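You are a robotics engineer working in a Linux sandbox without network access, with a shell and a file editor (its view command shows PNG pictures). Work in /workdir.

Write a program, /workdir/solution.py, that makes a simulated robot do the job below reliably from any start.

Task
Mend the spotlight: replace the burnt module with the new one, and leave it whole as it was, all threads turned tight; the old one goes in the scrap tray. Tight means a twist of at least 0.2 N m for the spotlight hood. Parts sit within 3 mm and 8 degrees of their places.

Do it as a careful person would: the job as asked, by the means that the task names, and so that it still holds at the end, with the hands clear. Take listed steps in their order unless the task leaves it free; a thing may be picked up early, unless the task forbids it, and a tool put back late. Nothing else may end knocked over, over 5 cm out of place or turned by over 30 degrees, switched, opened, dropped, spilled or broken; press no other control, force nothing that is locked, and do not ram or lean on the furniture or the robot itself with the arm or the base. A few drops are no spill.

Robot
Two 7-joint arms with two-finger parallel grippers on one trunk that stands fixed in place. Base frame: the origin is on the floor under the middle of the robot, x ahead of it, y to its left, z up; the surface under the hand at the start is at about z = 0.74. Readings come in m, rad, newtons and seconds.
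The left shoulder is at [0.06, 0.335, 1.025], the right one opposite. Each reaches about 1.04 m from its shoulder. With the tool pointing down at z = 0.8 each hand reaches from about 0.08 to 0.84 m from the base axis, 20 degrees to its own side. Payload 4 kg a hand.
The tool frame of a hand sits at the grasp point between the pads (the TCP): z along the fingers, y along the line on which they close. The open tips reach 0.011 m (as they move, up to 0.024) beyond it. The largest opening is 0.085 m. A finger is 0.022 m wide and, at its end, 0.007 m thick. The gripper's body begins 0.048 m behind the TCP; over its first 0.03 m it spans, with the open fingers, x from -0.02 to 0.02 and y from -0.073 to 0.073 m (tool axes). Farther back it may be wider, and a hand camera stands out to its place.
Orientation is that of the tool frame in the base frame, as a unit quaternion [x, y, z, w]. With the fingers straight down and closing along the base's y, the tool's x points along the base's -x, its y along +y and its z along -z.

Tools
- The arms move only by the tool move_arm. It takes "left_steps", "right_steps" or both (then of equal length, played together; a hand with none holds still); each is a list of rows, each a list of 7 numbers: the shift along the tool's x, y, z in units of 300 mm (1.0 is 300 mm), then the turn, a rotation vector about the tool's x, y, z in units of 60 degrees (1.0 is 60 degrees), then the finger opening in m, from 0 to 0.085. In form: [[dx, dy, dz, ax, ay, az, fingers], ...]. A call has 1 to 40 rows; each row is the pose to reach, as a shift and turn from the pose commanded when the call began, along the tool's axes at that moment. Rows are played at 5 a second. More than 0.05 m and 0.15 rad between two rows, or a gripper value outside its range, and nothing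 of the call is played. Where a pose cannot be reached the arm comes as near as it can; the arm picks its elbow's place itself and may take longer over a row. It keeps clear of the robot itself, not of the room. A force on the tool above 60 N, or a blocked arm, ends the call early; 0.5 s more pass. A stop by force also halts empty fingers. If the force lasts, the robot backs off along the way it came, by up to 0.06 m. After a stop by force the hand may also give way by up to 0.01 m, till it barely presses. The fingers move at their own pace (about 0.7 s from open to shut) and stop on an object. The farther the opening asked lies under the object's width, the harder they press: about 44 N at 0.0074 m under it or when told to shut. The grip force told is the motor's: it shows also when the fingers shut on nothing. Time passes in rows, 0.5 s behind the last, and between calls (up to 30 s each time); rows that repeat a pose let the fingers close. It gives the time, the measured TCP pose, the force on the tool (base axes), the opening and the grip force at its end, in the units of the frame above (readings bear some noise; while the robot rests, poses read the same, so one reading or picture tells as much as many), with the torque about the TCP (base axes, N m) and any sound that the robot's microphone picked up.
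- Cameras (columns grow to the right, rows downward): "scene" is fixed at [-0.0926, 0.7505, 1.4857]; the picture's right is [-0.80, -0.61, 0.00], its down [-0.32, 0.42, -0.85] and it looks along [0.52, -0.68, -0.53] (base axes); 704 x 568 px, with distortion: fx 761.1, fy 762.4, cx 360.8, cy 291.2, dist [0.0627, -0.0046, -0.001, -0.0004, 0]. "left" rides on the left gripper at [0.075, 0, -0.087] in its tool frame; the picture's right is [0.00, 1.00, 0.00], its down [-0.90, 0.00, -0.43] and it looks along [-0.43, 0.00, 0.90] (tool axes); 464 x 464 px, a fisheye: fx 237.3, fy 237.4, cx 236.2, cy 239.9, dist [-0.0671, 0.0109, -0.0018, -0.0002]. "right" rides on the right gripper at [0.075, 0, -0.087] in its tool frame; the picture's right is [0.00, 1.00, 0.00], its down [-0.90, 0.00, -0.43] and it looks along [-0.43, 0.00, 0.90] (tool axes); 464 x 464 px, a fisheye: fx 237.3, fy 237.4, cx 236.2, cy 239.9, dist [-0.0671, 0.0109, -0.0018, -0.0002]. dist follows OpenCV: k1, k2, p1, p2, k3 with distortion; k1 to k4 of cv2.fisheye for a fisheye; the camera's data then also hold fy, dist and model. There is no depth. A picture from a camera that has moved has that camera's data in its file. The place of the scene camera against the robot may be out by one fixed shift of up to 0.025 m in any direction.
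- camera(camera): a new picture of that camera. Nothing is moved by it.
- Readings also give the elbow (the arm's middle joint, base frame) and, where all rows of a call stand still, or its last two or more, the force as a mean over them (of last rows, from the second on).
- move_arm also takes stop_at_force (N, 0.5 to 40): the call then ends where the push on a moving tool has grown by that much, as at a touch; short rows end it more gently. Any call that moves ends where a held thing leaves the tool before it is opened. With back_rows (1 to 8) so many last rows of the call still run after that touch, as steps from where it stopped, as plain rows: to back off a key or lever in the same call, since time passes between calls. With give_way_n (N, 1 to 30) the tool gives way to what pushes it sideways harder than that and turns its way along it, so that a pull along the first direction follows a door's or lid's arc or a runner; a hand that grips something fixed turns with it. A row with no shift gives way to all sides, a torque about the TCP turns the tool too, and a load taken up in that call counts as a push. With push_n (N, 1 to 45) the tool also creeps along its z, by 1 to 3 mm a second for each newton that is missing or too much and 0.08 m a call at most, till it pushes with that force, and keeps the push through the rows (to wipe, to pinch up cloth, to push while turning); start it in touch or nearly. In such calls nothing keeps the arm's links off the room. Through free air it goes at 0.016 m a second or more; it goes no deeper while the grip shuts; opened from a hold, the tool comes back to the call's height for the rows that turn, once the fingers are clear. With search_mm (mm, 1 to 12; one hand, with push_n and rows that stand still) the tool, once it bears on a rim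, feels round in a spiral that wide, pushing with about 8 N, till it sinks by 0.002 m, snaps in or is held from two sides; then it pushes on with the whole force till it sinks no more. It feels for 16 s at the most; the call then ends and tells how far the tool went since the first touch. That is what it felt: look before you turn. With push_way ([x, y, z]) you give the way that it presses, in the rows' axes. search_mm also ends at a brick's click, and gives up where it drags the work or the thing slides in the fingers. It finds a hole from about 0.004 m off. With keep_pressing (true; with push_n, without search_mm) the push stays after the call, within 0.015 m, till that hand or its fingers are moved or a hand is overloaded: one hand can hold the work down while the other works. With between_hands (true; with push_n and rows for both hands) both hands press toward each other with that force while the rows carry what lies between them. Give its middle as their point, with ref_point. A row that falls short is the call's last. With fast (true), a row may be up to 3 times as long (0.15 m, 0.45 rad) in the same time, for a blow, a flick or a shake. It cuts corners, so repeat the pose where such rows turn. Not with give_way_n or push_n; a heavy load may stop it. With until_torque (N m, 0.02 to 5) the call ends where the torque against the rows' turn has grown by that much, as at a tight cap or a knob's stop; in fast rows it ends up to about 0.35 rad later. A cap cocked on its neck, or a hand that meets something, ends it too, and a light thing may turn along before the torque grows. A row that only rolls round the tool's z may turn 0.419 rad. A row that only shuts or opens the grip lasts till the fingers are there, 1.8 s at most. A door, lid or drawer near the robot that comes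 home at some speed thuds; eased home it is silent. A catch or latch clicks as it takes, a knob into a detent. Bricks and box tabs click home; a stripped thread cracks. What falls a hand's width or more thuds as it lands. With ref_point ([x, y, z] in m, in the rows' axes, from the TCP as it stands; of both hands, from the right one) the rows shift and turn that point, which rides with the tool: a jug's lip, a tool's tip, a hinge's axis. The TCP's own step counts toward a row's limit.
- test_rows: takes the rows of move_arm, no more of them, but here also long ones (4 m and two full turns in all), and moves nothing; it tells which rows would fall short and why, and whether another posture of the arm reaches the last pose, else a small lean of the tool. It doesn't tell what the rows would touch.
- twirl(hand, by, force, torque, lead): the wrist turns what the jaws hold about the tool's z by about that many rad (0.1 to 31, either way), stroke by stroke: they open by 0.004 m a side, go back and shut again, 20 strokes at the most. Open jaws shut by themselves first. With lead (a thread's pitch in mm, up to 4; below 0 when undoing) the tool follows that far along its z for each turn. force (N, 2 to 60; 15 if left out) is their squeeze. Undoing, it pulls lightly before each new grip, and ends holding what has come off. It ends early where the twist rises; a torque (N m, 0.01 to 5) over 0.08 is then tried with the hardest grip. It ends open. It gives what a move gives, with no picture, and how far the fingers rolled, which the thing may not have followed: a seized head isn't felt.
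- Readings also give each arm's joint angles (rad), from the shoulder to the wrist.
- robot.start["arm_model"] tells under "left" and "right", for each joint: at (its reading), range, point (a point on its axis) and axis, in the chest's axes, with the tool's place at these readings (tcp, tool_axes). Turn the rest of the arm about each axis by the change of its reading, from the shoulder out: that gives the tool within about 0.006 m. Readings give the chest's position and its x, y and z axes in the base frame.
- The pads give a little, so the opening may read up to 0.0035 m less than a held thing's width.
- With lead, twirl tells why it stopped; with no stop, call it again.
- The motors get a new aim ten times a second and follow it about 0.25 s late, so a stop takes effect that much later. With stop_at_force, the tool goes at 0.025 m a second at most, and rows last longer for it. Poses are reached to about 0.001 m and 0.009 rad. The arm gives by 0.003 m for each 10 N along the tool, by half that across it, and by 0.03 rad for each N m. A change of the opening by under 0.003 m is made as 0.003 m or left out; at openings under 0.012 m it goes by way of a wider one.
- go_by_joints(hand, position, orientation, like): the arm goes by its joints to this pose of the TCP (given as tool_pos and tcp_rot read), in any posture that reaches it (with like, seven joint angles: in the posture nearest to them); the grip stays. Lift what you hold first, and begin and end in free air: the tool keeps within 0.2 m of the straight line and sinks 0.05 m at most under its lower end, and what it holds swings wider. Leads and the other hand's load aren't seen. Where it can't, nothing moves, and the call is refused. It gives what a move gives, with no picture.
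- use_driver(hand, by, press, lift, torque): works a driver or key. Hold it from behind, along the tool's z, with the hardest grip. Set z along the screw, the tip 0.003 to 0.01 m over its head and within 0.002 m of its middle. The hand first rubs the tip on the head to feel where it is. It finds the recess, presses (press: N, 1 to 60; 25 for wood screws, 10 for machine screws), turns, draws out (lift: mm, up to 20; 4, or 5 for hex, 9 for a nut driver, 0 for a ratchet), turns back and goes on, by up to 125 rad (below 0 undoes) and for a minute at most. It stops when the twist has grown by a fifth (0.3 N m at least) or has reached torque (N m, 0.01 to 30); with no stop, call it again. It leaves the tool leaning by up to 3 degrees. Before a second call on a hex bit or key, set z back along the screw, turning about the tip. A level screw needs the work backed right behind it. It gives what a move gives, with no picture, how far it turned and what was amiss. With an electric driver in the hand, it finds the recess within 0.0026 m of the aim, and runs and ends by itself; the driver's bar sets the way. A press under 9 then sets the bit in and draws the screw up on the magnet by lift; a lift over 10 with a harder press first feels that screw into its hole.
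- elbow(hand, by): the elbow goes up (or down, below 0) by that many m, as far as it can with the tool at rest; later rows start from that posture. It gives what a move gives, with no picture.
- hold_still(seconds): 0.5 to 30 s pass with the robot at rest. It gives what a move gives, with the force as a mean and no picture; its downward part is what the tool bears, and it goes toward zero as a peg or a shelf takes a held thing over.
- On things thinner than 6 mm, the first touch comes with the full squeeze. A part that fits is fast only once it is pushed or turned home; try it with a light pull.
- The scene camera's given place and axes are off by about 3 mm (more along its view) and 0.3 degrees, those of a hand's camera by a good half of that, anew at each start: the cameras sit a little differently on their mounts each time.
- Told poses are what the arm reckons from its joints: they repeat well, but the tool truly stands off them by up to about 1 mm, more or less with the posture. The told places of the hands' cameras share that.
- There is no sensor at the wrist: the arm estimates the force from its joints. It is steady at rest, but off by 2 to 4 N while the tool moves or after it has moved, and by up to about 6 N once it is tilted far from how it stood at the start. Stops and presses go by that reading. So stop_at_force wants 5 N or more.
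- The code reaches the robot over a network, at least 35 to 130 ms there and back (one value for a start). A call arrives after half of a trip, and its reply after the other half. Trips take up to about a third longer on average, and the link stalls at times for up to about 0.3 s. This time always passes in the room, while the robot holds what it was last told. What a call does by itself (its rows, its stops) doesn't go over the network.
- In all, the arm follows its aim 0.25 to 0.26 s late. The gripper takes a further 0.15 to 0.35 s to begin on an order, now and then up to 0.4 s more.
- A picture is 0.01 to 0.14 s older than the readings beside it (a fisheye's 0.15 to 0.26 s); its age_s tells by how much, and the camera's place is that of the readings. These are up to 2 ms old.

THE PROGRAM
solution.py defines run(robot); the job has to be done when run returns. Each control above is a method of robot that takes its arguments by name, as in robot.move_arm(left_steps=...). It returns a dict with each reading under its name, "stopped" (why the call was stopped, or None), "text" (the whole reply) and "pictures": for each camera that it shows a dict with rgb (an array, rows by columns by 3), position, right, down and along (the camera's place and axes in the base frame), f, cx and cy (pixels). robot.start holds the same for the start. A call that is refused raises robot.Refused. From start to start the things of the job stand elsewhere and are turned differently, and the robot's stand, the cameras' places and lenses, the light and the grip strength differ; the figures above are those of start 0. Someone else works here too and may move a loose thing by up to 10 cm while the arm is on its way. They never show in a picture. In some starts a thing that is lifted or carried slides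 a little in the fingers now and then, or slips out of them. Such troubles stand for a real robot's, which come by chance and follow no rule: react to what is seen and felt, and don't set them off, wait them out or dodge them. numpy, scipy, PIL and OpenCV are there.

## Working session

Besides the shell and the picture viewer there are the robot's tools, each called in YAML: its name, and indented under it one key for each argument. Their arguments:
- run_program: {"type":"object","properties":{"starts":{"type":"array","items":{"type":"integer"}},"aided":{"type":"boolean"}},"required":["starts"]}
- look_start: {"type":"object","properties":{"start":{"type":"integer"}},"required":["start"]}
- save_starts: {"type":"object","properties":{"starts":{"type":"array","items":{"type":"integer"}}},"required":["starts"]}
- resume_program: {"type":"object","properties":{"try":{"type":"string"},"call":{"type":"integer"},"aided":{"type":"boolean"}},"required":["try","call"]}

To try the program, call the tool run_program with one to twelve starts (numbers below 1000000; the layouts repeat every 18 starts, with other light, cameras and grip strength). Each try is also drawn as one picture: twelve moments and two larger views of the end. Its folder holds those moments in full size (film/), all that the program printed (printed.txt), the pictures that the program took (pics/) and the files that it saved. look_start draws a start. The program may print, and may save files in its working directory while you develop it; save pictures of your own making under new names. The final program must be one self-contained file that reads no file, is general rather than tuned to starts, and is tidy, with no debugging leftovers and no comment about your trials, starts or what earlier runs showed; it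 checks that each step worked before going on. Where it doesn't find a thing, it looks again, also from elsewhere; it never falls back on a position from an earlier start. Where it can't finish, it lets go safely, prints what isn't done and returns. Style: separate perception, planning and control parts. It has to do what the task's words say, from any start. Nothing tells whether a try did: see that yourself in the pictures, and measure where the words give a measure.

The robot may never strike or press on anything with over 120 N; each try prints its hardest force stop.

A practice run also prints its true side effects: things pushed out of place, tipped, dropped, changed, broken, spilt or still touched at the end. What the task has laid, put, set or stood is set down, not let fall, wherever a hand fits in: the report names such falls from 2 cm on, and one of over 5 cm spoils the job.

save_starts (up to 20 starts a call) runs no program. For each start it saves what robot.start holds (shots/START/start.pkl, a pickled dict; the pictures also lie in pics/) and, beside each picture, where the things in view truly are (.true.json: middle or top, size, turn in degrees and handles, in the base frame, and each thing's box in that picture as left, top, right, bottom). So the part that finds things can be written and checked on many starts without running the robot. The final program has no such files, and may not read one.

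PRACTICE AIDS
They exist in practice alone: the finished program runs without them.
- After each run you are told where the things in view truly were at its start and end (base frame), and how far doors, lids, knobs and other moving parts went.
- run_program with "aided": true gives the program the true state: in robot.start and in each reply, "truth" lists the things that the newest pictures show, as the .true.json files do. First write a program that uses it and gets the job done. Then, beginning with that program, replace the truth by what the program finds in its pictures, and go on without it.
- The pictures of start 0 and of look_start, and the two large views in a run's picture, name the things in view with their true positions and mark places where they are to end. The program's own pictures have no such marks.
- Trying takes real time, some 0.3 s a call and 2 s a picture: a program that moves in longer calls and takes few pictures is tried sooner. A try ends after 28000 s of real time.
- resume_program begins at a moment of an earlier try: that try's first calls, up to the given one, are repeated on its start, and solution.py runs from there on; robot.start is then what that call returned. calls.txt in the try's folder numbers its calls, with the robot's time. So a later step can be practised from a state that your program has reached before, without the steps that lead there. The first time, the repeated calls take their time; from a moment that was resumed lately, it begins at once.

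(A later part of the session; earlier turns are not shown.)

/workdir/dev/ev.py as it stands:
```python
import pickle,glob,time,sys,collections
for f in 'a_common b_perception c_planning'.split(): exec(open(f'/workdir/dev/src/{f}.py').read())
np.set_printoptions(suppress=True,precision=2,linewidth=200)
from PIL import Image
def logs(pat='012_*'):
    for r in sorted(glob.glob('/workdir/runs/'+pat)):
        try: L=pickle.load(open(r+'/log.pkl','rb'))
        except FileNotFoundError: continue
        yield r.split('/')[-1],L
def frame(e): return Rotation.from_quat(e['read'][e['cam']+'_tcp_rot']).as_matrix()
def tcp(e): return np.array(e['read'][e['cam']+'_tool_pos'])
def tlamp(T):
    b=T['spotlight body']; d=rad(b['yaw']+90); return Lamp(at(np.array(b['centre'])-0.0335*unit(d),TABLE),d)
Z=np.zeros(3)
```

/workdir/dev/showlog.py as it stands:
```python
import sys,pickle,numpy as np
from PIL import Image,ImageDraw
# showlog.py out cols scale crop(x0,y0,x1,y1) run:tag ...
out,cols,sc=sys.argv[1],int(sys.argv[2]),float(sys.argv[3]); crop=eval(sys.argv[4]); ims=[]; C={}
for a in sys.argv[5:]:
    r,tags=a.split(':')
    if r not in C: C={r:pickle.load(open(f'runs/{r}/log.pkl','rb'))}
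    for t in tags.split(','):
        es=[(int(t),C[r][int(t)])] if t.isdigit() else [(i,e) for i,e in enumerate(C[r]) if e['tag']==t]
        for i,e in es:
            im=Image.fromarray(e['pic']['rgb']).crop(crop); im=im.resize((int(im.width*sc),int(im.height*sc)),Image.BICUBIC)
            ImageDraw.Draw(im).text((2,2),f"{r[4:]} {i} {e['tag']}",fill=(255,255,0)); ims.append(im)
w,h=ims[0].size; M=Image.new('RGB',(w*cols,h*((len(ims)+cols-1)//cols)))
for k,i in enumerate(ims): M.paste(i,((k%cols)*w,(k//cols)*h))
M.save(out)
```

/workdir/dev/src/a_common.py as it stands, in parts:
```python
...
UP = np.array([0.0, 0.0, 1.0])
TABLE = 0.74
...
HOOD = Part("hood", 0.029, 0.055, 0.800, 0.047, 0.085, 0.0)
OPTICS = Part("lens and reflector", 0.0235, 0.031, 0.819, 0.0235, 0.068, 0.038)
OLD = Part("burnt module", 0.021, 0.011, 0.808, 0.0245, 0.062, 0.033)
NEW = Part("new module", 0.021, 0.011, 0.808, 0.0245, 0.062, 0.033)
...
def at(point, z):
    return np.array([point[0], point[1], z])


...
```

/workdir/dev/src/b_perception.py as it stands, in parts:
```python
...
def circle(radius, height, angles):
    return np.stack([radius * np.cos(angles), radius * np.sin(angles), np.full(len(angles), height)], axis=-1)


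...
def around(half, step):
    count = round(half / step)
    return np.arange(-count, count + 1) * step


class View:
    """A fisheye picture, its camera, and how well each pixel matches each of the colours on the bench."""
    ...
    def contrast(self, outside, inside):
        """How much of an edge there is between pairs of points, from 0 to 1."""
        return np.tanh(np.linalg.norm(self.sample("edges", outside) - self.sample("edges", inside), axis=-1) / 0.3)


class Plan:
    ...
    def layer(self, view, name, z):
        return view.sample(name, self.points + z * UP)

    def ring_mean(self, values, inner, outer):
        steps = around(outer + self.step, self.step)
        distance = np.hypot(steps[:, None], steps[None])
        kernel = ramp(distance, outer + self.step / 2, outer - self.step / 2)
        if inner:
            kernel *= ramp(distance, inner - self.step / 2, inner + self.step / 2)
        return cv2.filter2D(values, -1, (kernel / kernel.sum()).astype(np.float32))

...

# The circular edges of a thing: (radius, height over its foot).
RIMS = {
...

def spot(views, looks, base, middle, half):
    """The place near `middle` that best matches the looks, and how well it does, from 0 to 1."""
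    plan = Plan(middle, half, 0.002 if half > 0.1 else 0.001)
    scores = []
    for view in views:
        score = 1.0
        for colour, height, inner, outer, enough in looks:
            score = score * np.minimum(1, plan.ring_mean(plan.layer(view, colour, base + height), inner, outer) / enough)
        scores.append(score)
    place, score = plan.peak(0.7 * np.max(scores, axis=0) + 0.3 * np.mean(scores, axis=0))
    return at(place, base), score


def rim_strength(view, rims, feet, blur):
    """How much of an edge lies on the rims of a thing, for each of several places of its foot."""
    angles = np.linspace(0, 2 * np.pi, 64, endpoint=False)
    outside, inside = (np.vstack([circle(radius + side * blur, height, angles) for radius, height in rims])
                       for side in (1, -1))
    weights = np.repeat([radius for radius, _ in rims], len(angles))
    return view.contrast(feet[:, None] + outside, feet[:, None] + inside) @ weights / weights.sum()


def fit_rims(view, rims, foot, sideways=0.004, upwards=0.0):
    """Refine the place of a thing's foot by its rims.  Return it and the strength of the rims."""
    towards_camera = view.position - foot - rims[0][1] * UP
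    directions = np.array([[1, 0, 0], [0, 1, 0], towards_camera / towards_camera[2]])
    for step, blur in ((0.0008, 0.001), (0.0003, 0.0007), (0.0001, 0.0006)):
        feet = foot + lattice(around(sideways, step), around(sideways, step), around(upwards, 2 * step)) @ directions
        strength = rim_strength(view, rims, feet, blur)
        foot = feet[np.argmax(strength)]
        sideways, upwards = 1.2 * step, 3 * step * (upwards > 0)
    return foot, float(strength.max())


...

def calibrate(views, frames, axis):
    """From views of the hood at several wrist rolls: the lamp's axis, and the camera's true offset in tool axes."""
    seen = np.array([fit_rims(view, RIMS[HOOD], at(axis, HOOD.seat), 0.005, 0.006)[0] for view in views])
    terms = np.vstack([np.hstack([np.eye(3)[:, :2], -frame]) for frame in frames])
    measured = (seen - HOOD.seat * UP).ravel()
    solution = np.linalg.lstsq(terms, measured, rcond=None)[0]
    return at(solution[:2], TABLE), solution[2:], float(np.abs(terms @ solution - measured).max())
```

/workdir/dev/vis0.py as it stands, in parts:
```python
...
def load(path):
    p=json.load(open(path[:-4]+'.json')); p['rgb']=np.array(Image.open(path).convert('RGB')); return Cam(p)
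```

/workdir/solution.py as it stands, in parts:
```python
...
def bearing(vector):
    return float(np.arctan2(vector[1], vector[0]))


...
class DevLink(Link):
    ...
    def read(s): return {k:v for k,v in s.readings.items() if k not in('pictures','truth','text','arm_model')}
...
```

View /tmp/a.png

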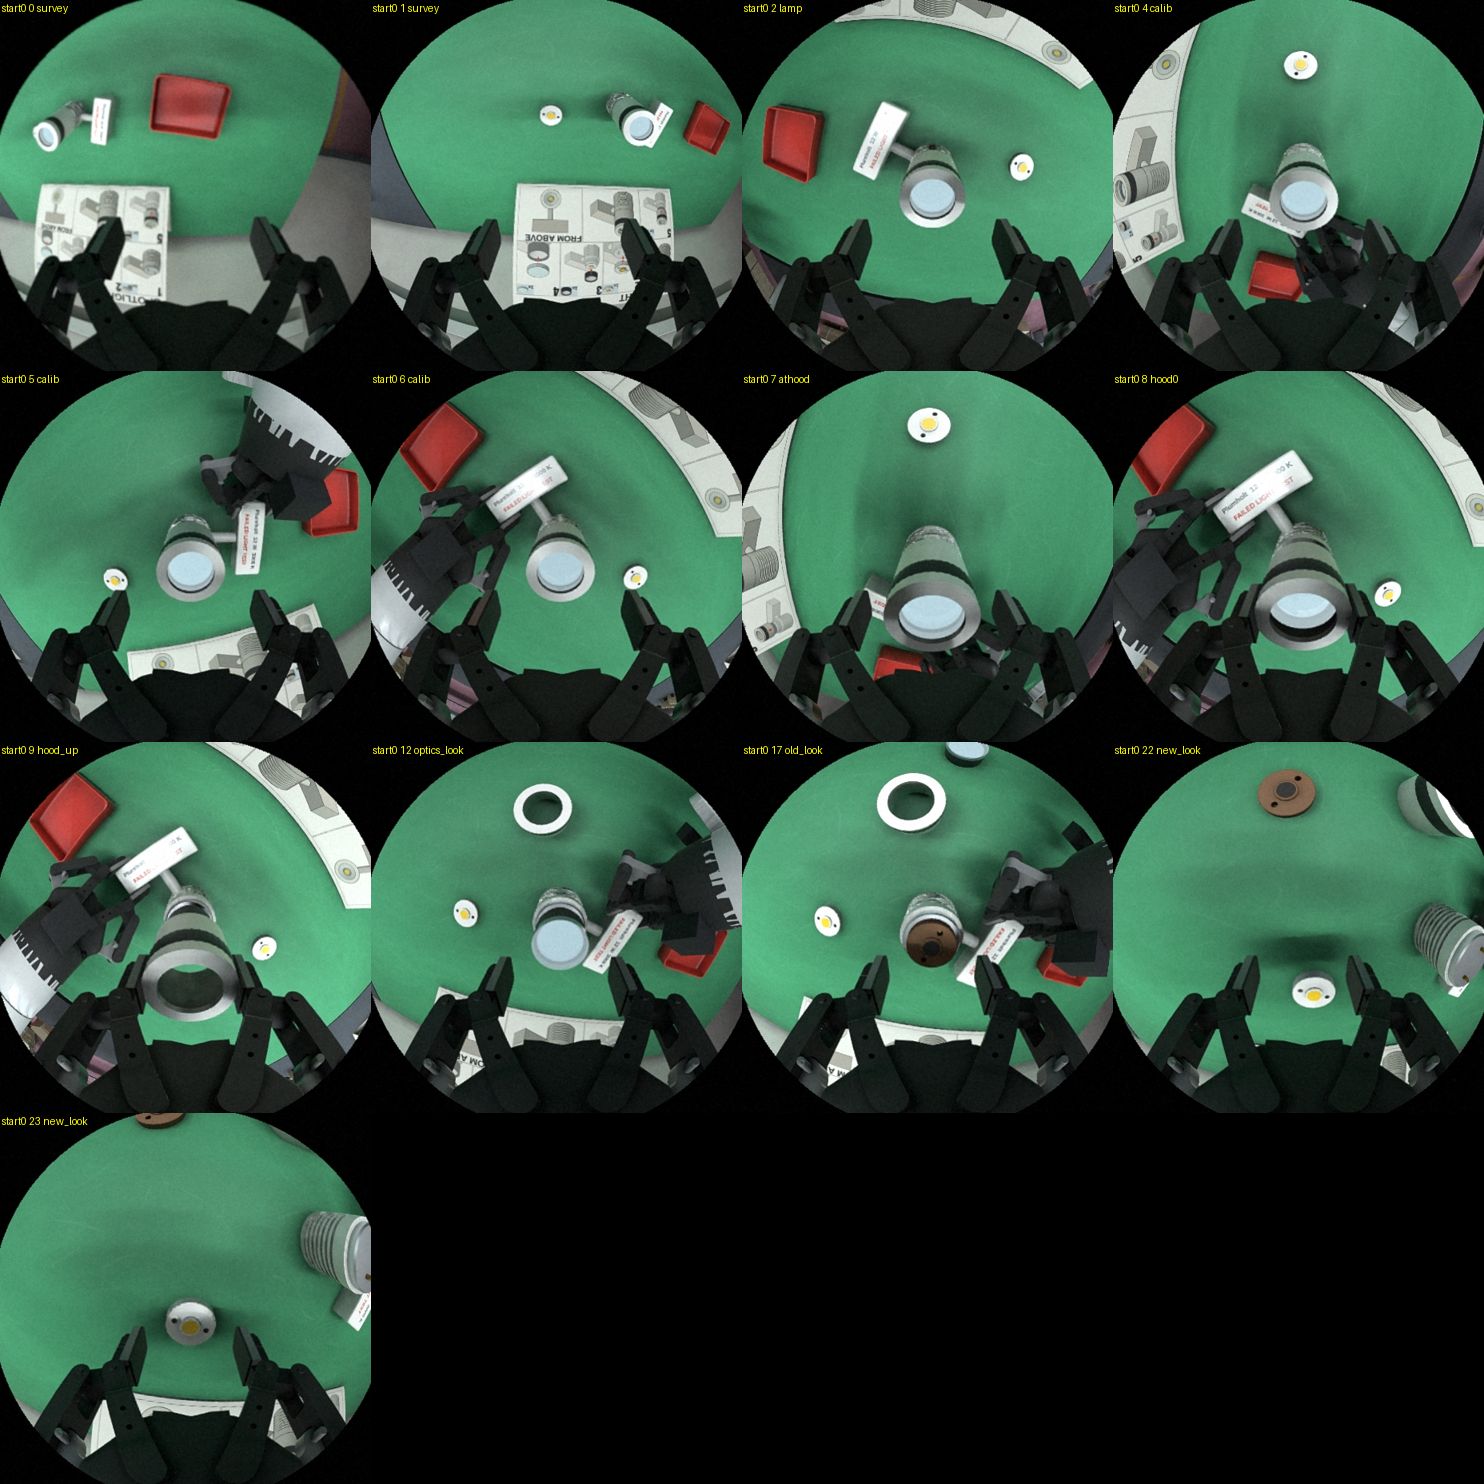

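```bash
cd /workdir; python3 - <<'E'
import json,numpy as np
L=json.load(open('dev/layouts.json'))
for i,T in enumerate(L):
    b=T['spotlight body']; 
    print(i,'lamp',T['spotlight hood']['centre'][:2],'d',b['yaw']+90,'mod',T.get('module',{}).get('centre',[0,0])[:2],'tray',T.get('scrap tray',{}).get('centre',[0,0])[:2],T.get('scrap tray',{}).get('yaw'),'leaf',T.get('leaflet',{}).get('centre'),T.get('leaflet',{}).get('yaw'))
E
cat runs/012_start0/printed.txt | tail -30; sed -n 1,60p runs/012_start0/calls.txt
```

```text
0 lamp [0.538, -0.062] d 72.0 mod [0.564, -0.197] tray [0.547, 0.182] -100.0 leaf None None
1 lamp [0.563, 0.022] d 51.0 mod [0.541, -0.113] tray [0.582, 0.285] -52.0 leaf [0.865, 0.103, 0.873] -94.0
2 lamp [0.652, -0.041] d 44.0 mod [0.624, -0.186] tray [0, 0] None leaf None None
3 lamp [0.6, -0.225] d 51.0 mod [0.65, -0.066] tray [0.601, 0.232] -110.0 leaf None None
4 lamp [0.678, -0.12] d 12.0 mod [0.45, -0.104] tray [0.692, 0.117] 105.0 leaf None None
5 lamp [0.508, -0.046] d 14.0 mod [0.695, -0.174] tray [0.614, 0.273] -125.0 leaf [0.872, 0.003, 0.873] -89.0
6 lamp [0.644, -0.104] d -19.0 mod [0.555, -0.059] tray [0.622, 0.197] -56.0 leaf None None
7 lamp [0.517, 0.015] d -36.0 mod [0.562, -0.161] tray [0.553, 0.267] -54.0 leaf [0.831, -0.05, 0.873] -87.0
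8 lamp [0.565, 0.012] d -71.0 mod [0.742, 0.043] tray [0.664, 0.264] -64.0 leaf None None
9 lamp [0.649, -0.102] d -11.0 mod [0.569, -0.371] tray [0.587, 0.169] -85.0 leaf None None
10 lamp [0.649, 0.034] d -3.0 mod [0.737, -0.116] tray [0.757, 0.233] -60.0 leaf None None
11 lamp [0.712, 0.1] d 21.0 mod [0.682, -0.094] tray [0.67, 0.312] -60.0 leaf None None
12 lamp [0.639, -0.124] d -28.0 mod [0.477, -0.265] tray [0, 0] None leaf None None
13 lamp [0.479, -0.002] d -12.0 mod [0.614, -0.251] tray [0.5, 0.163] -98.0 leaf [0.803, -0.087, 0.873] -80.0
14 lamp [0.513, -0.044] d -67.0 mod [0.721, -0.149] tray [0.639, 0.159] -91.0 leaf None None
15 lamp [0.622, -0.034] d 42.0 mod [0.57, -0.181] tray [0.616, 0.32] -84.0 leaf None None
16 lamp [0.536, -0.064] d 26.0 mod [0.661, -0.198] tray [0.727, 0.171] -98.0 leaf None None
17 lamp [0.602, -0.026] d -13.0 mod [0.495, -0.183] tray [0.681, 0.23] -126.0 leaf None None
266 do False 600 -0.24 0.49 [-4.3  0.1  0.8] [-1.1  0.1  0. ] [ 0.539 -0.061  0.83 ] 120.0
276 do False 720 -0.19 0.44 [-3.3  1.   1.3] [-0.5  1.   0.4] [ 0.538 -0.061  0.829] 0.0
286 do False 840 -0.32 0.45 [-3.4  1.7  0.1] [-1.1 -0.1 -0.3] [ 0.539 -0.061  0.829] -121.0
295 do False 960 -0.24 0.51 [-4.1  2.   1.3] [-1.6 -0.6 -0.6] [ 0.538 -0.061  0.828] 119.0
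  STOP 305.0 stopped in row 21 (right hand): the torque grew by the amount asked; the commanded pose is now the measured one
305 do True 1067 -0.44 0.61 [ 0.1  1.2 -2.9] [-1.4  0.4  0.2] [ 0.538 -0.061  0.828] 12.0
  STOP 306.1 stopped in row 3 (right hand): the torque grew by the amount asked; the commanded pose is now the measured one
306 do True 1071 -0.32 0.71 [-0.1  1.3 -1.8] [-2.1  1.   0.4] [ 0.539 -0.061  0.828] 7.0
  STOP 311.8 stopped in row 3 (right hand): the torque grew by the amount asked; the commanded pose is now the measured one
312 do True 1073 -0.35 0.42 [-1.5  2.3 -1.4] [-2.3 -1.   0.8] [ 0.539 -0.062  0.828] 5.0
  STOP 312.8 stopped in row 3 (right hand): the torque grew by the amount asked; the commanded pose is now the measured one
313 do True 1078 -0.52 0.63 [-0.4  2.3 -2.7] [-2.9 -0.9  0.1] [ 0.537 -0.062  0.828] 4.0
  STOP 313.8 stopped in row 3 (right hand): the torque grew by the amount asked; the commanded pose is now the measured one
314 do True 1082 -0.44 0.46 [ 1.3 -0.9 -2.7] [-2.7 -1.2 -0.8] [ 0.536 -0.063  0.828] 5.0
  STOP 314.9 stopped in row 3 (right hand): the torque grew by the amount asked; the commanded pose is now the measured one
315 do True 1086 -0.31 0.34 [-2.7  2.1 -2.3] [-3.8  1.2  0.6] [ 0.535 -0.062  0.828] 4.0
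  STOP 315.9 stopped in row 3 (right hand): the torque grew by the amount asked; the commanded pose is now the measured one
316 do True 1090 -0.46 0.7 [ 1.2  0.8 -2.7] [-2.2 -1.4  0.1] [ 0.534 -0.063  0.828] 4.0
  STOP 316.9 stopped in row 3 (right hand): the torque grew by the amount asked; the commanded pose is now the measured one
317 do True 1095 -0.52 0.57 [ 1.4  1.9 -1.8] [-3.1 -0.2 -0.2] [ 0.534 -0.063  0.828] 4.0
318 tight -0.3 0.42 3.0
319 tight -0.07 0.37 4.0
320 tight 0.01 0.16 3.0
322 free -0.24 -0.1
344    hand shut burnt module [ 0.3  0.5 17.2] tilt 0 yaw -45 0.0416
346    hand up burnt module [ 0.4  0.8 16.7] tilt 0 yaw -45 0.0416
350    hand carried burnt module [ 0.7 -0.2 17.5] tilt 0 yaw -46 0.0416
352    hand carried burnt module [ 0.6  0.2 17.3] tilt 0 yaw -46 0.0416
354 put tray True -0.0004 0.0416
359 end [('spotlight body', [0.546, -0.032, 0.777], -24.0, 0), ('module', [0.534, -0.063, 0.815], -23.0, 0), ('spotlight lens', [0.535, -0.063, 0.844], -13.0, 0), ('spotlight hood', [0.533, -0.063, 0.828], -21.0, 0), ('scrap tray', [0.547, 0.182, 0.756], -100.0, 0), ('leaflet', [0.844, -0.079, 0.873], -93.0, 0), ('reflector', [0.538, -0.061, 0.83], -8.0, 0), ('burnt module', [0.546, 0.183, 0.751], -43.0, 0)]
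1 2.0 s go_by_joints
2 4.8 s go_by_joints
3 4.9 s camera
4 5.0 s camera
5 7.1 s move_arm
6 11.9 s move_arm
7 12.8 s move_arm
8 12.9 s camera
9 17.6 s move_arm
10 17.6 s camera
11 19.4 s move_arm
12 21.0 s move_arm
13 23.6 s move_arm
14 23.7 s camera
15 26.2 s move_arm
16 28.5 s move_arm
17 28.6 s camera
18 31.1 s move_arm
19 31.2 s camera
20 33.8 s move_arm
21 35.1 s move_arm
22 35.2 s camera
23 40.0 s move_arm
24 43.9 s move_arm
25 48.5 s move_arm
26 51.8 s move_arm
27 56.6 s move_arm
28 60.0 s move_arm
29 65.0 s move_arm
30 68.8 s move_arm
31 73.3 s move_arm
32 76.7 s move_arm
33 81.3 s move_arm
34 84.6 s move_arm
35 89.4 s move_arm
36 92.8 s move_arm
37 97.8 s move_arm
38 99.1 s move_arm
39 100.1 s move_arm
40 103.5 s move_arm
41 108.2 s move_arm
42 109.8 s move_arm
43 109.9 s camera
44 111.5 s move_arm
45 111.5 s camera
46 116.0 s move_arm
47 116.1 s camera
48 118.2 s move_arm
49 120.2 s move_arm
50 120.3 s camera
51 123.5 s move_arm
52 123.5 s camera
53 125.1 s move_arm
54 125.2 s camera
55 127.3 s move_arm
56 128.4 s move_arm
57 129.4 s move_arm
58 129.5 s camera
59 132.9 s move_arm
60 133.0 s camera
```

```bash
cd /workdir; grep -l twirl runs/*/solution.py runs/*/calls.txt; cat > /tmp/t1.py <<'E'
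exec(open('/workdir/dev/ev.py').read())
for r in ['012_start0','012_start6','012_start7','012_start8']:
    C=pickle.load(open(f'/workdir/runs/{r}/calls.pkl','rb'))
    txt=open(f'/workdir/runs/{r}/printed.txt').read()
    w='left' if 'worker left' in txt else 'right'; h='right' if w=='left' else 'left'
    i0=[i for i,c in enumerate(C) if c['stopped'] and 'torque grew' in c['stopped']]
    print(r,w)
    for c in C[i0[0]-6:i0[-1]+8]:
        R=c['read']; p=np.array(R[w+'_tool_pos']); q=np.array(R[h+'_tool_pos'])
        th=np.array(R[h+'_wrist_torque'])[2]+np.cross(q-p,R[h+'_wrist_force'])[2]
        T=c['truth']; rel=(T['spotlight hood']['yaw']-T['spotlight body']['yaw']) if 'spotlight hood' in T and 'spotlight body' in T else None
        yw=np.degrees(bearing(Rotation.from_quat(R[w+'_tcp_rot']).as_matrix()[:,1])); yh=np.degrees(bearing(Rotation.from_quat(R[h+'_tcp_rot']).as_matrix()[:,1]))
        print('  %.1f'%R['time'],'S' if c['stopped'] else ' ','w %.2f  h %.2f haxis %.2f'%(R[w+'_wrist_torque'][2],R[h+'_wrist_torque'][2],th),'rel',rel,'body',T.get('spotlight body',{}).get('yaw'),'yw %.1f yh %.2f'%(yw,yh),R[w+'_gripper_width'],R[w+'_finger_force'],R[w+'_wrist_force'],R[h+'_wrist_force'])
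E
python3 /tmp/t1.py
```

```text
runs/002_start1/solution.py
runs/003_start1/solution.py
runs/004_start1/solution.py
runs/010_start1/solution.py
runs/002_start1/calls.txt
runs/003_start1/calls.txt
runs/004_start1/calls.txt
runs/005_start1/calls.txt
runs/006_start1/calls.txt
runs/008_start1/calls.txt
runs/009_start1/calls.txt
runs/010_start1/calls.txt
012_start0 right
  276.2   w -0.19  h 0.03 haxis 0.06 rel 0.0 body -18.0 yw -170.2 yh 71.92 0.0576 43.3 [-3.3, 1.0, 1.3] [-0.5, 1.0, 0.4]
  280.4   w -0.08  h -0.04 haxis 0.27 rel -1.0 body -18.0 yw -50.1 yh 71.65 0.0688 0.0 [-1.3, 1.7, -2.1] [-3.7, 1.0, -0.4]
  286.2   w -0.32  h 0.04 haxis 0.14 rel -121.0 body -18.0 yw -170.2 yh 72.03 0.0572 43.1 [-3.4, 1.7, 0.1] [-1.1, -0.1, -0.3]
  289.6   w -0.24  h -0.06 haxis 0.05 rel -121.0 body -18.0 yw -50.0 yh 71.68 0.0684 0.0 [1.5, 1.5, -2.4] [-1.7, 1.8, -1.2]
  295.2   w -0.24  h 0.10 haxis 0.25 rel 119.0 body -18.0 yw -170.0 yh 72.02 0.058 43.6 [-4.1, 2.0, 1.3] [-1.6, -0.6, -0.6]
  299.0   w -0.25  h -0.47 haxis -0.22 rel 119.0 body -18.0 yw -49.9 yh 71.77 0.068 0.1 [0.3, 0.8, -1.9] [-3.4, 2.5, -0.2]
  305.0 S w -0.44  h 0.20 haxis 0.32 rel 12.0 body -18.0 yw -156.9 yh 72.13 0.0576 43.0 [0.1, 1.2, -2.9] [-1.4, 0.4, 0.2]
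  306.1 S w -0.32  h 0.30 haxis 0.47 rel 7.0 body -18.0 yw -161.6 yh 71.77 0.0576 43.3 [-0.1, 1.3, -1.8] [-2.1, 1.0, 0.4]
  310.1   w -0.29  h -0.33 haxis -0.12 rel 7.0 body -19.0 yw -49.9 yh 71.32 0.0688 0.0 [-1.3, 0.9, -1.8] [-2.5, 0.9, 1.4]
  311.8 S w -0.35  h 0.01 haxis 0.23 rel 5.0 body -19.0 yw -52.1 yh 71.32 0.0576 43.8 [-1.5, 2.3, -1.4] [-2.3, -1.0, 0.8]
  312.8 S w -0.52  h 0.22 haxis 0.49 rel 4.0 body -20.0 yw -57.0 yh 70.32 0.0576 43.4 [-0.4, 2.3, -2.7] [-2.9, -0.9, 0.1]
  313.8 S w -0.44  h 0.05 haxis 0.30 rel 5.0 body -21.0 yw -60.7 yh 69.36 0.058 44.0 [1.3, -0.9, -2.7] [-2.7, -1.2, -0.8]
  314.9 S w -0.31  h -0.07 haxis 0.25 rel 4.0 body -22.0 yw -65.3 yh 68.28 0.058 44.1 [-2.7, 2.1, -2.3] [-3.8, 1.2, 0.6]
  315.9 S w -0.46  h 0.29 haxis 0.50 rel 4.0 body -23.0 yw -69.0 yh 67.65 0.0576 43.2 [1.2, 0.8, -2.7] [-2.2, -1.4, 0.1]
  316.9 S w -0.52  h 0.16 haxis 0.44 rel 4.0 body -23.0 yw -73.7 yh 66.95 0.0572 41.5 [1.4, 1.9, -1.8] [-3.1, -0.2, -0.2]
  317.9   w -0.30  h 0.01 haxis 0.28 rel 3.0 body -23.0 yw -73.9 yh 66.68 0.0572 42.0 [2.1, 1.6, -2.2] [-3.1, 0.4, 0.1]
  318.8   w -0.07  h -0.04 haxis 0.10 rel 4.0 body -24.0 yw -74.1 yh 66.54 0.0572 40.9 [1.9, 1.1, -2.0] [-1.7, 0.6, -0.1]
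  320.0   w 0.01  h -0.25 haxis -0.16 rel 3.0 body -24.0 yw -74.9 yh 66.30 0.0572 41.6 [-0.2, 2.4, -1.9] [-1.3, 2.4, 0.4]
  322.0   w -0.24  h -0.51 haxis -0.33 rel 3.0 body -24.0 yw -75.5 yh 66.45 0.0804 0.0 [-0.2, 1.3, -3.7] [-2.4, 2.1, 1.3]
  322.0   w -0.24  h -0.51 haxis -0.33 rel 3.0 body -24.0 yw -75.5 yh 66.45 0.0804 0.0 [-0.2, 1.3, -3.7] [-2.4, 2.1, 1.3]
  324.2   w -0.24  h -0.24 haxis -0.19 rel 3.0 body -24.0 yw -75.5 yh 66.45 0.0804 0.1 [0.0, 1.7, -3.4] [-0.9, 0.8, -0.7]
  325.2   w -0.27  h -0.14 haxis -0.03 rel 3.0 body -24.0 yw -75.5 yh 72.24 0.0804 0.1 [-1.4, 0.7, -3.8] [-1.5, 0.8, -1.2]
012_start6 right
  308.5   w 0.01  h -0.02 haxis 0.05 rel -53.0 body -39.0 yw -178.4 yh 50.96 0.0581 23.8 [1.5, -1.0, 0.9] [-0.9, -0.6, -0.9]
  311.9   w -0.03  h 0.15 haxis 0.14 rel -53.0 body -39.0 yw -58.4 yh 50.91 0.0683 0.0 [2.4, -0.1, -1.0] [-0.1, -1.0, -2.0]
  317.7   w -0.01  h 0.10 haxis 0.07 rel 187.0 body -39.0 yw -178.5 yh 51.02 0.0567 23.6 [1.0, -1.7, -0.2] [0.3, -0.4, -0.6]
  321.1   w 0.00  h 0.19 haxis 0.33 rel 187.0 body -39.0 yw -58.3 yh 50.91 0.0683 0.1 [-0.5, -0.3, -1.0] [-1.8, -1.3, -1.4]
  326.6   w -0.12  h 0.52 haxis 0.30 rel 67.0 body -39.0 yw -178.5 yh 51.02 0.0581 23.7 [-1.1, 1.9, 0.5] [2.2, -1.6, -2.7]
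  330.1   w -0.12  h 0.22 haxis 0.16 rel 67.0 body -39.0 yw -58.5 yh 50.92 0.0679 0.1 [1.0, -1.1, -0.2] [0.5, -1.3, -1.0]
  336.8 S w -0.21  h 0.43 haxis 0.27 rel -45.0 body -38.0 yw -169.4 yh 51.20 0.0581 24.2 [2.9, 1.1, -0.5] [1.6, -1.2, -1.6]
  340.7   w -0.06  h 0.07 haxis 0.01 rel -43.0 body -39.0 yw -58.0 yh 50.86 0.0679 0.0 [0.4, -0.7, -1.3] [0.4, -1.4, -0.9]
  342.3 S w -0.22  h 0.18 haxis 0.19 rel -48.0 body -39.0 yw -63.2 yh 50.75 0.0581 23.1 [1.9, -1.7, -0.4] [-0.4, -1.4, 0.1]
  343.4 S w -0.33  h 0.36 haxis 0.36 rel -50.0 body -40.0 yw -70.2 yh 50.11 0.0581 23.6 [2.1, 0.7, 1.9] [-0.2, -1.2, -0.2]
  344.6 S w -0.45  h 0.39 haxis 0.49 rel -49.0 body -40.0 yw -74.7 yh 49.54 0.057 22.3 [3.1, 0.6, 0.7] [-1.4, -1.4, 0.0]
  345.7 S w -0.33  h 0.15 haxis 0.25 rel -52.0 body -41.0 yw -83.1 yh 48.69 0.057 21.4 [1.8, 1.7, 2.8] [-1.4, -1.2, 2.0]
  346.6 S w -0.12  h 0.18 haxis 0.20 rel -52.0 body -42.0 yw -84.3 yh 48.33 0.057 22.0 [0.8, -0.8, -0.6] [-0.8, -2.4, 0.0]
  347.6 S w -0.04  h 0.18 haxis 0.11 rel -52.0 body -43.0 yw -85.6 yh 47.57 0.057 22.4 [-0.4, -0.9, 2.8] [0.5, -1.3, -0.3]
  348.5 S w -0.27  h 0.19 haxis 0.47 rel -53.0 body -43.0 yw -87.0 yh 46.67 0.057 22.3 [0.9, 0.7, 1.1] [-3.2, 0.1, 3.6]
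  349.4   w 0.18  h 0.17 haxis 0.02 rel -52.0 body -44.0 yw -87.4 yh 46.39 0.057 22.3 [-0.1, 0.0, 1.0] [1.3, -1.7, -0.3]
  350.4   w 0.29  h -0.07 haxis 0.02 rel -52.0 body -44.0 yw -87.7 yh 46.15 0.057 23.0 [-0.4, 0.8, -0.2] [-1.2, -0.7, 1.7]
  351.3   w 0.62  h -0.12 haxis -0.20 rel -53.0 body -44.0 yw -88.1 yh 45.89 0.057 22.4 [-2.7, 0.6, 0.3] [0.8, -0.7, 2.1]
  353.1   w -0.04  h 0.04 haxis 0.14 rel -52.0 body -44.0 yw -89.5 yh 46.54 0.0808 0.0 [1.0, -0.9, -0.7] [-1.3, -0.3, 1.4]
  353.1   w -0.04  h 0.04 haxis 0.14 rel -52.0 body -44.0 yw -89.5 yh 46.54 0.0808 0.0 [1.0, -0.9, -0.7] [-1.3, -0.3, 1.4]
  355.5   w -0.05  h -0.08 haxis -0.00 rel -52.0 body -44.0 yw -89.5 yh 46.52 0.0808 0.1 [1.0, -0.8, -0.6] [-0.6, -0.9, 1.3]
  356.4   w -0.02  h 0.19 haxis 0.24 rel -52.0 body -44.0 yw -89.5 yh 50.93 0.0808 0.0 [0.1, -0.2, -1.2] [-0.4, -0.2, 0.7]
012_start7 left
  316.9   w -0.13  h -0.29 haxis -0.25 rel 107.0 body -141.0 yw -135.2 yh 128.95 0.0567 40.3 [0.5, -3.7, -1.0] [0.1, 2.4, 2.9]
  320.4   w 0.02  h -0.21 haxis -0.22 rel 107.0 body -141.0 yw -15.2 yh 129.06 0.068 0.1 [0.3, -0.1, -1.2] [0.1, -1.5, 2.3]
  326.2   w 0.10  h -0.12 haxis 0.02 rel -13.0 body -141.0 yw -135.0 yh 128.97 0.0575 40.9 [-0.2, -3.0, 1.2] [1.5, 0.4, 1.8]
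  329.7   w 0.01  h -0.18 haxis -0.20 rel -13.0 body -141.0 yw -15.3 yh 129.06 0.068 0.0 [0.0, -0.1, -0.9] [0.2, -2.8, 1.9]
  335.5   w 0.08  h -0.16 haxis -0.16 rel 227.0 body -141.0 yw -135.3 yh 128.90 0.0581 40.3 [-1.6, -3.0, -1.0] [-0.2, 1.1, 1.7]
  339.2   w -0.12  h 0.09 haxis 0.09 rel 227.0 body -141.0 yw -14.8 yh 129.06 0.068 0.0 [-0.4, -1.1, -1.2] [0.4, -2.3, 2.2]
  344.6 S w -0.35  h 0.08 haxis 0.14 rel 118.0 body -141.0 yw -124.6 yh 129.07 0.0567 40.0 [0.4, 0.1, -2.1] [0.7, 0.0, 2.3]
  348.6   w -0.08  h -0.30 haxis -0.26 rel 117.0 body -141.0 yw -14.5 yh 128.79 0.068 0.0 [0.1, -0.1, -2.1] [0.3, 0.7, 2.3]
  350.2 S w -0.27  h 0.13 haxis 0.02 rel 113.0 body -142.0 yw -20.0 yh 128.42 0.0572 40.2 [-1.9, 1.4, 0.6] [-1.0, -1.8, 6.0]
  351.3 S w -0.15  h 0.12 haxis 0.10 rel 110.0 body -143.0 yw -23.9 yh 127.79 0.0572 40.3 [-0.1, -0.5, -0.5] [-0.1, -0.5, 5.2]
  352.3 S w -0.16  h -0.21 haxis -0.29 rel 111.0 body -143.0 yw -26.5 yh 127.16 0.0575 40.7 [0.4, 1.0, -1.3] [-0.9, 0.2, 3.9]
  353.4 S w -0.31  h 0.03 haxis -0.06 rel 110.0 body -144.0 yw -31.1 yh 126.37 0.0581 40.8 [-0.6, -0.2, -1.4] [-0.9, -0.7, 3.6]
  354.4 S w -0.29  h 0.23 haxis 0.18 rel 111.0 body -144.0 yw -34.6 yh 125.91 0.0581 40.8 [-0.5, 1.4, -0.9] [-0.5, -0.4, 4.4]
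  355.5 S w -0.36  h 0.02 haxis 0.22 rel 113.0 body -145.0 yw -39.9 yh 125.13 0.0575 40.9 [-3.9, -0.9, 0.3] [2.2, 0.3, 4.2]
  356.6 S w -0.20  h 0.05 haxis 0.10 rel 111.0 body -146.0 yw -46.2 yh 124.66 0.0567 39.5 [-1.5, 0.8, -2.1] [0.6, -1.0, 3.1]
  357.6   w -0.13  h 0.03 haxis 0.01 rel 111.0 body -146.0 yw -46.3 yh 124.50 0.0567 39.3 [0.8, -2.3, -1.0] [-0.1, -1.6, 4.0]
  358.7   w 0.25  h -0.25 haxis -0.40 rel 110.0 body -146.0 yw -46.9 yh 124.11 0.0567 39.9 [0.5, -1.1, -1.2] [-1.6, -1.0, 2.9]
  359.7   w 0.30  h -0.45 haxis -0.48 rel 110.0 body -146.0 yw -47.5 yh 124.13 0.0567 40.0 [1.0, -0.2, -1.9] [-0.3, -0.7, 2.0]
  361.5   w -0.08  h 0.16 haxis 0.11 rel 110.0 body -146.0 yw -48.1 yh 124.37 0.0799 0.1 [0.8, -0.8, -1.3] [-0.4, -3.0, 2.9]
  361.5   w -0.08  h 0.16 haxis 0.11 rel 110.0 body -146.0 yw -48.1 yh 124.37 0.0799 0.1 [0.8, -0.8, -1.3] [-0.4, -3.0, 2.9]
  363.8   w -0.10  h -0.13 haxis -0.11 rel 110.0 body -146.0 yw -48.1 yh 124.23 0.0799 0.1 [-0.2, -0.5, -1.0] [-0.1, -1.0, 0.9]
  364.8   w -0.10  h 0.10 haxis 0.05 rel 110.0 body -146.0 yw -48.1 yh 129.04 0.0799 0.0 [-0.2, -0.7, -0.2] [-0.6, -1.2, 2.7]
012_start8 left
  306.3   w 0.16  h 0.03 haxis 0.07 rel 152.0 body -161.0 yw -132.9 yh 109.08 0.0568 37.7 [0.3, -2.2, -0.1] [0.7, 1.3, 1.2]
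  309.6   w 0.17  h -0.16 haxis -0.21 rel 152.0 body -161.0 yw -12.5 yh 109.07 0.0684 0.1 [0.9, -1.0, -0.3] [-0.5, 0.3, 0.6]
  315.6   w 0.07  h -0.09 haxis 0.01 rel 31.0 body -161.0 yw -132.8 yh 109.07 0.058 37.1 [-1.1, -2.2, 2.5] [1.4, 1.3, 0.5]
  318.9   w 0.22  h -0.11 haxis -0.04 rel 32.0 body -161.0 yw -12.9 yh 109.21 0.0679 0.0 [0.7, -0.6, 0.5] [1.0, 1.1, 0.8]
  324.4   w 0.17  h -0.13 haxis -0.02 rel 272.0 body -161.0 yw -132.8 yh 109.08 0.0577 37.4 [-0.3, -3.3, -0.3] [1.7, 2.3, 1.5]
  327.7   w 0.25  h 0.14 haxis 0.12 rel 272.0 body -161.0 yw -12.5 yh 109.23 0.0679 0.0 [-0.1, 0.1, 0.0] [-0.4, -0.7, 1.7]
  331.1 S w 0.20  h 0.13 haxis -0.04 rel 225.0 body -161.0 yw -60.3 yh 108.62 0.0568 38.1 [1.4, 0.1, 0.0] [-2.0, -0.5, 1.7]
  332.0 S w 0.01  h 0.11 haxis 0.17 rel 225.0 body -162.0 yw -61.9 yh 108.16 0.0571 38.0 [3.4, 0.5, 1.5] [0.9, 0.9, 0.4]
  333.0 S w 0.23  h -0.32 haxis -0.24 rel 225.0 body -163.0 yw -64.0 yh 107.57 0.0571 37.4 [0.4, 0.0, 1.3] [1.4, 2.3, 0.2]
  333.9 S w 0.05  h 0.34 haxis 0.36 rel 225.0 body -163.0 yw -65.4 yh 106.83 0.0571 37.9 [0.4, 0.1, 0.1] [0.3, 0.1, -0.2]
  334.8 S w 0.01  h 0.13 haxis 0.34 rel 228.0 body -164.0 yw -68.2 yh 105.88 0.058 38.0 [-2.7, 0.5, 2.1] [2.2, -1.0, 0.0]
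  335.9 S w 0.02  h 0.14 haxis 0.14 rel 227.0 body -165.0 yw -74.7 yh 105.15 0.058 38.0 [1.1, 0.6, 0.1] [0.2, 0.5, 2.3]
  336.9 S w -0.14  h 0.21 haxis 0.38 rel 226.0 body -165.0 yw -77.9 yh 104.65 0.058 37.4 [-0.9, -0.1, -0.3] [1.1, -2.8, 2.0]
  337.8   w -0.09  h 0.08 haxis 0.31 rel 227.0 body -166.0 yw -78.1 yh 104.27 0.058 37.9 [-0.8, -0.3, -0.8] [2.0, -2.1, 1.9]
  338.8   w 0.31  h -0.16 haxis 0.12 rel 226.0 body -166.0 yw -78.4 yh 104.02 0.058 37.4 [-0.5, -2.7, -0.7] [3.1, -0.6, -0.5]
  339.7   w 0.39  h -0.43 haxis -0.29 rel 226.0 body -166.0 yw -78.7 yh 103.91 0.058 37.9 [-1.0, -2.0, -0.3] [2.1, 1.5, 0.7]
  341.5   w 0.10  h -0.02 haxis 0.10 rel 226.0 body -166.0 yw -79.6 yh 104.39 0.08 0.0 [1.1, -0.4, 0.3] [1.4, 0.3, 1.7]
  341.5   w 0.10  h -0.02 haxis 0.10 rel 226.0 body -166.0 yw -79.6 yh 104.39 0.08 0.0 [1.1, -0.4, 0.3] [1.4, 0.3, 1.7]
  343.7   w 0.24  h 0.04 haxis 0.26 rel 226.0 body -166.0 yw -79.6 yh 104.39 0.08 0.0 [1.0, -0.7, -0.1] [1.4, -1.2, 0.1]
  344.6   w 0.28  h -0.11 haxis -0.16 rel 226.0 body -166.0 yw -79.6 yh 108.97 0.08 0.1 [1.3, -0.5, -0.2] [0.5, 1.7, 0.9]
```

```bash
cd /workdir; python3 dev/showlog.py /tmp/a.png 6 1.5 "(150,150,320,380)" 012_start0:new_over,new_near,new_done,optics2_over,optics_done,hood2_over 012_start6:new_over,new_near,new_done,optics2_over,optics_done,hood2_over 012_start7:new_over,new_near,new_done,optics2_over,optics_done,hood2_over
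```

```text
(no output)
```

View /tmp/a.png

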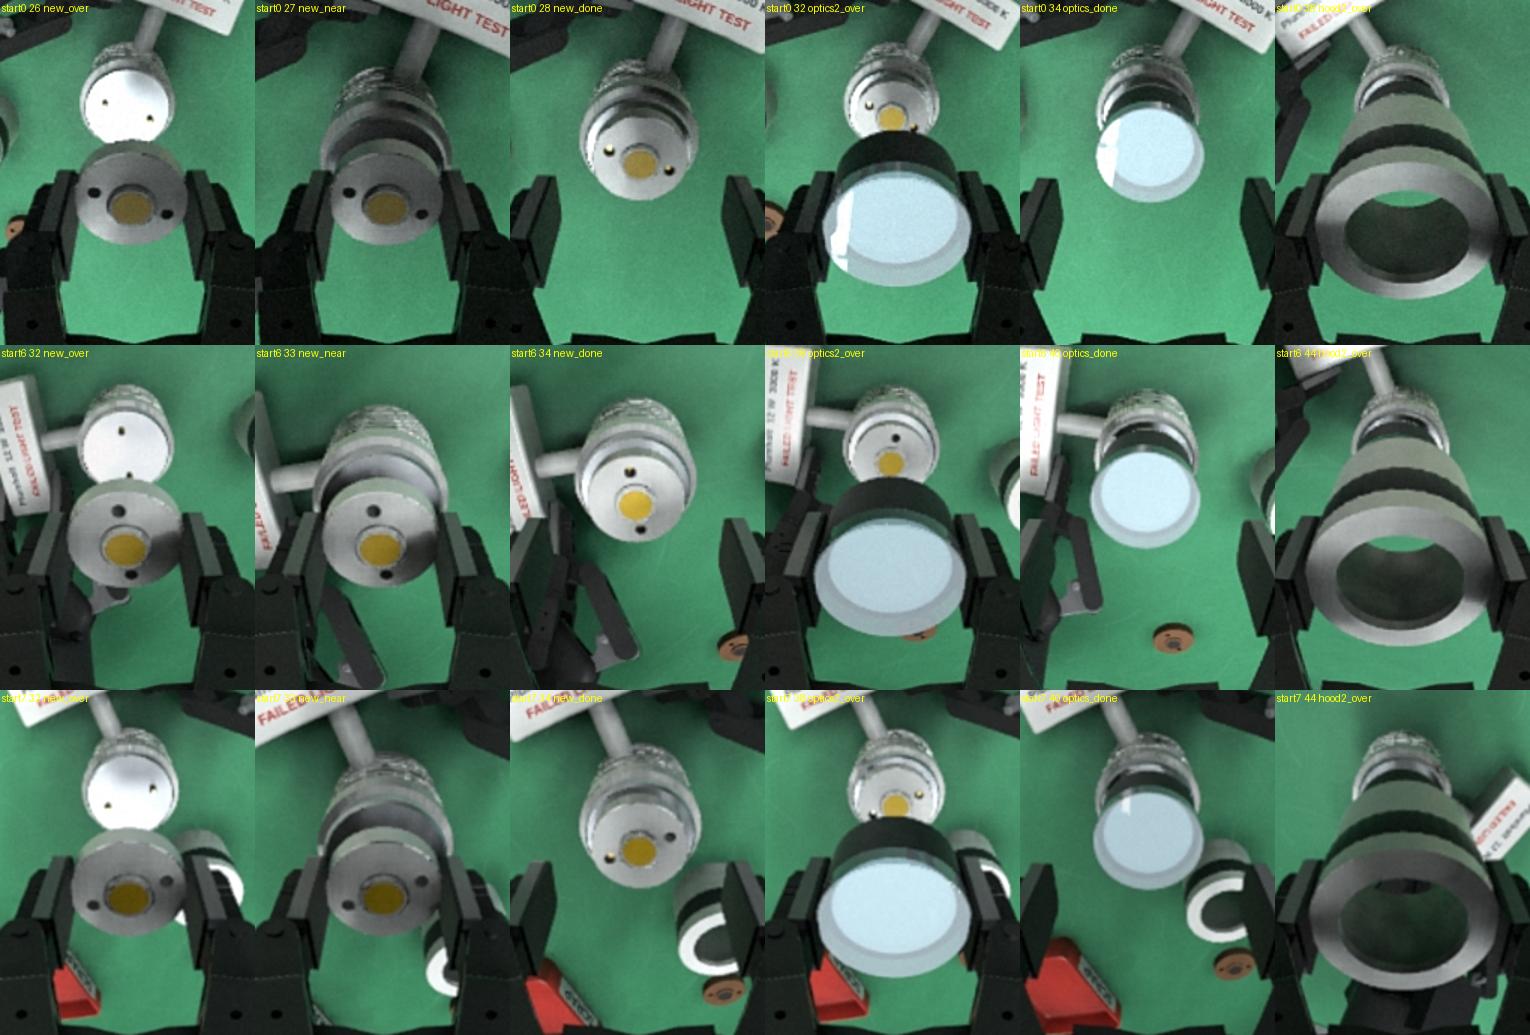

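```bash
cd /workdir; python3 - <<'E'
import re
p='dev/src/b_perception.py'; s=open(p).read()
a=s.index('# The circular edges of a thing'); b=s.index('def spot(')
s=s[:a]+'''# The circular edges of a thing: (radius, height over its foot, half of the arc that shows on the camera's side).
WHOLE, NEAR = np.pi, 1.0
MODULE_RIMS = [(0.0208, 0.011, WHOLE), (0.0068, 0.014, WHOLE), (0.0208, 0.0, NEAR)]
RIMS = {
    NEW: MODULE_RIMS,
    OLD: MODULE_RIMS,
    OPTICS: [(0.0235, 0.031, WHOLE)],
    HOOD: [(0.029, 0.055, WHOLE), (0.020, 0.055, WHOLE)],
    "neck": [(0.024, 0.0, WHOLE)],
}


'''+s[b:]
a=s.index('def rim_strength('); b=s.index('def fit_rims(')
s=s[:a]+'''def rim_strength(view, rims, feet, blur):
    """How much of an edge lies on the rims of a thing, for each of several places of its foot."""
    facing = bearing(view.position - feet.mean(axis=0))
    outside, inside = (np.vstack([circle(radius + side * blur, height, facing + around(arc, 0.015 / np.sqrt(radius)))
                                  for radius, height, arc in rims]) for side in (1, -1))
    return view.contrast(feet[:, None] + outside, feet[:, None] + inside).mean(axis=1)


'''+s[b:]
s=s.replace('''            score = score * np.minimum(1, plan.ring_mean(plan.layer(view, colour, base + height), inner, outer) / enough)
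''','''            share = plan.ring_mean(plan.layer(view, colour, base + height), inner, outer)
            score = score * (0.9 * np.minimum(1, share / enough) + 0.1 * share)
''')
a=s.index('def calibrate(')
s=s[:a]+'''def calibrate(views, frames, axis):
    """From views of the hood at several wrist rolls: the lamp's axis, the camera's true offset in tool axes,
    and how far the views disagree."""
    feet = [fit_rims(view, RIMS[HOOD], at(axis, HOOD.seat), 0.006, 0.006)[0] for view in views]
    z = np.median([foot[2] for foot in feet])
    seen = np.array([fit_rims(view, RIMS[HOOD], at(foot, z), 0.005)[0] for view, foot in zip(views, feet)])
    terms = np.vstack([np.hstack([np.eye(3)[:, :2], -frame]) for frame in frames])
    measured = (seen - HOOD.seat * UP).ravel()
    solution = np.linalg.lstsq(terms, measured, rcond=None)[0]
    return at(solution[:2], TABLE), solution[2:], float(np.abs(terms @ solution - measured).max())
'''
open(p,'w').write(s)
E
cat >> dev/ev.py <<'E'
def calib(L):
    es=[e for e in L if e['tag']=='calib']
    if not es: return None
    ax,off,res=calibrate([View(e['pic'],Z) for e in es],[frame(e) for e in es],tlamp(es[0]['known']).axis+[0.002,-0.001,0])
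    return es[0]['cam'],ax,off,res
E
cat > /tmp/t2.py <<'E'
exec(open('/workdir/dev/ev.py').read())
S=collections.defaultdict(list)
for r,L in logs():
    cam,ax,off,res=calib(L); T=[e for e in L if e['tag']=='calib'][0]['known']
    print(r,1000*(ax-T['spotlight hood']['centre'])[:2],1000*off,round(1000*res,2), T.get('reflector',{}).get('size'))
    for e in L:
        if e['tag']=='new_over':
            v=View(e['pic'],frame(e)@off)
            out=[]
            for rad_ in np.arange(0.0225,0.0265,0.0003):
                f,st=fit_rims(v,[(rad_,0,WHOLE)],at(ax,0.808),0.003); out.append((rad_,st,*(frame(e).T@(f-ax))[:2]))
            out=np.array(out); k=out[:,1].argmax(); print('   neck',1000*out[k][[0,2,3]],out[:,1]*100)
for r,L in logs():
    print([ (n,t['size'],t['foot_top_z']) for n,t in L[-1]['known'].items() if n in('reflector','spotlight lens')]);break
E
python3 /tmp/t2.py
```

```text
012_start0 [0.52 0.47] [ 0.43 -0.44 -1.  ] 0.22 None
   neck [24.3   0.25 -2.2 ] [35.12 36.39 37.49 40.75 45.22 48.61 48.8  48.38 46.68 44.34 42.46 40.37 38.81 40.77]Traceback (most recent call last):
  File "/tmp/t2.py", line 4, in <module>
    cam,ax,off,res=calib(L); T=[e for e in L if e['tag']=='calib'][0]['known']
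    ^^^^^^^^^^^^^^
TypeError: cannot unpack non-iterable NoneType object
```

```bash
cd /workdir; sed -i 's/^    cam,ax,off,res=calib(L);/    if len(L)<10: continue\n    cam,ax,off,res=calib(L);/; s/print(.   neck.,/print("   neck",np.array(e["known"]["spotlight body"]["centre"])-T["spotlight body"]["centre"],e["known"]["spotlight body"]["yaw"]-T["spotlight body"]["yaw"],1000*(f-tlamp(e["known"]).axis)[:2],/' /tmp/t2.py; sed -i 's/precision=2/precision=3/' dev/ev.py; python3 /tmp/t2.py
```

```text
012_start0 [0.523 0.469] [ 0.428 -0.435 -1.001] 0.22 None
   neck [-0.001  0.     0.001] 0.0 [-3.425  3.629] [24.3    0.255 -2.196] [35.124 36.388 37.485 40.749 45.223 48.613 48.799 48.384 46.675 44.341 42.457 40.366 38.814 40.773]
012_start13 [-0.206 -0.155] [-2.754  0.291 -0.001] 0.37 None
   neck [-0.001  0.     0.001] 0.0 [-3.181 -0.453] [25.5   -3.056  0.191] [22.928 23.473 24.995 26.667 28.649 30.849 32.649 34.529 35.147 35.458 35.468 33.864 32.767 33.184]
012_start17 [0.569 1.083] [-1.199  0.928  0.597] 0.21 None
   neck [0.    0.001 0.001] 0.0 [4.134 1.815] [24.6    0.127 -0.581] [28.869 29.809 30.64  32.87  35.963 39.575 40.631 41.701 41.011 39.598 37.672 35.346 34.136 35.888]
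012_start3 [ 0.382 -0.518] [-1.984  0.287  0.201] 0.19 None
   neck [ 0.    -0.001  0.001] 0.0 [ 0.664 -1.084] [25.2   -1.62  -0.713] [29.662 30.157 31.733 33.069 34.133 34.624 35.763 39.098 40.917 41.765 41.61  39.591 37.899 39.928]
012_start6 [-0.998  0.184] [-2.208  1.809  1.797] 0.05 None
   neck [0. 0. 0.] 0.0 [-0.516 -1.681] [24.6    1.643 -0.804] [26.844 28.115 31.202 34.587 37.827 40.657 41.284 41.369 40.642 39.449 38.449 37.061 35.93  34.523]
012_start7 [-0.544  0.101] [-3.15   0.944  0.996] 0.28 None
   neck [-0.001  0.001  0.001] 0.0 [-1.962 -0.334] [24.    -1.253 -0.54 ] [24.84  27.006 29.467 32.668 36.253 39.018 38.794 38.363 36.803 36.667 37.735 38.254 38.47  37.299]
012_start8 [0.242 0.534] [-1.295  0.992  0.996] 0.23 None
   neck [0.    0.001 0.   ] 0.0 [ 1.449 -2.141] [24.    -0.86   0.374] [28.522 28.728 30.91  34.227 37.088 38.445 37.324 35.925 35.324 36.313 38.35  37.97  36.985 36.729]
[('spotlight lens', [0.047, 0.047, 0.012], [0.837, 0.85]), ('reflector', [0.047, 0.047, 0.022], [0.819, 0.841])]
```

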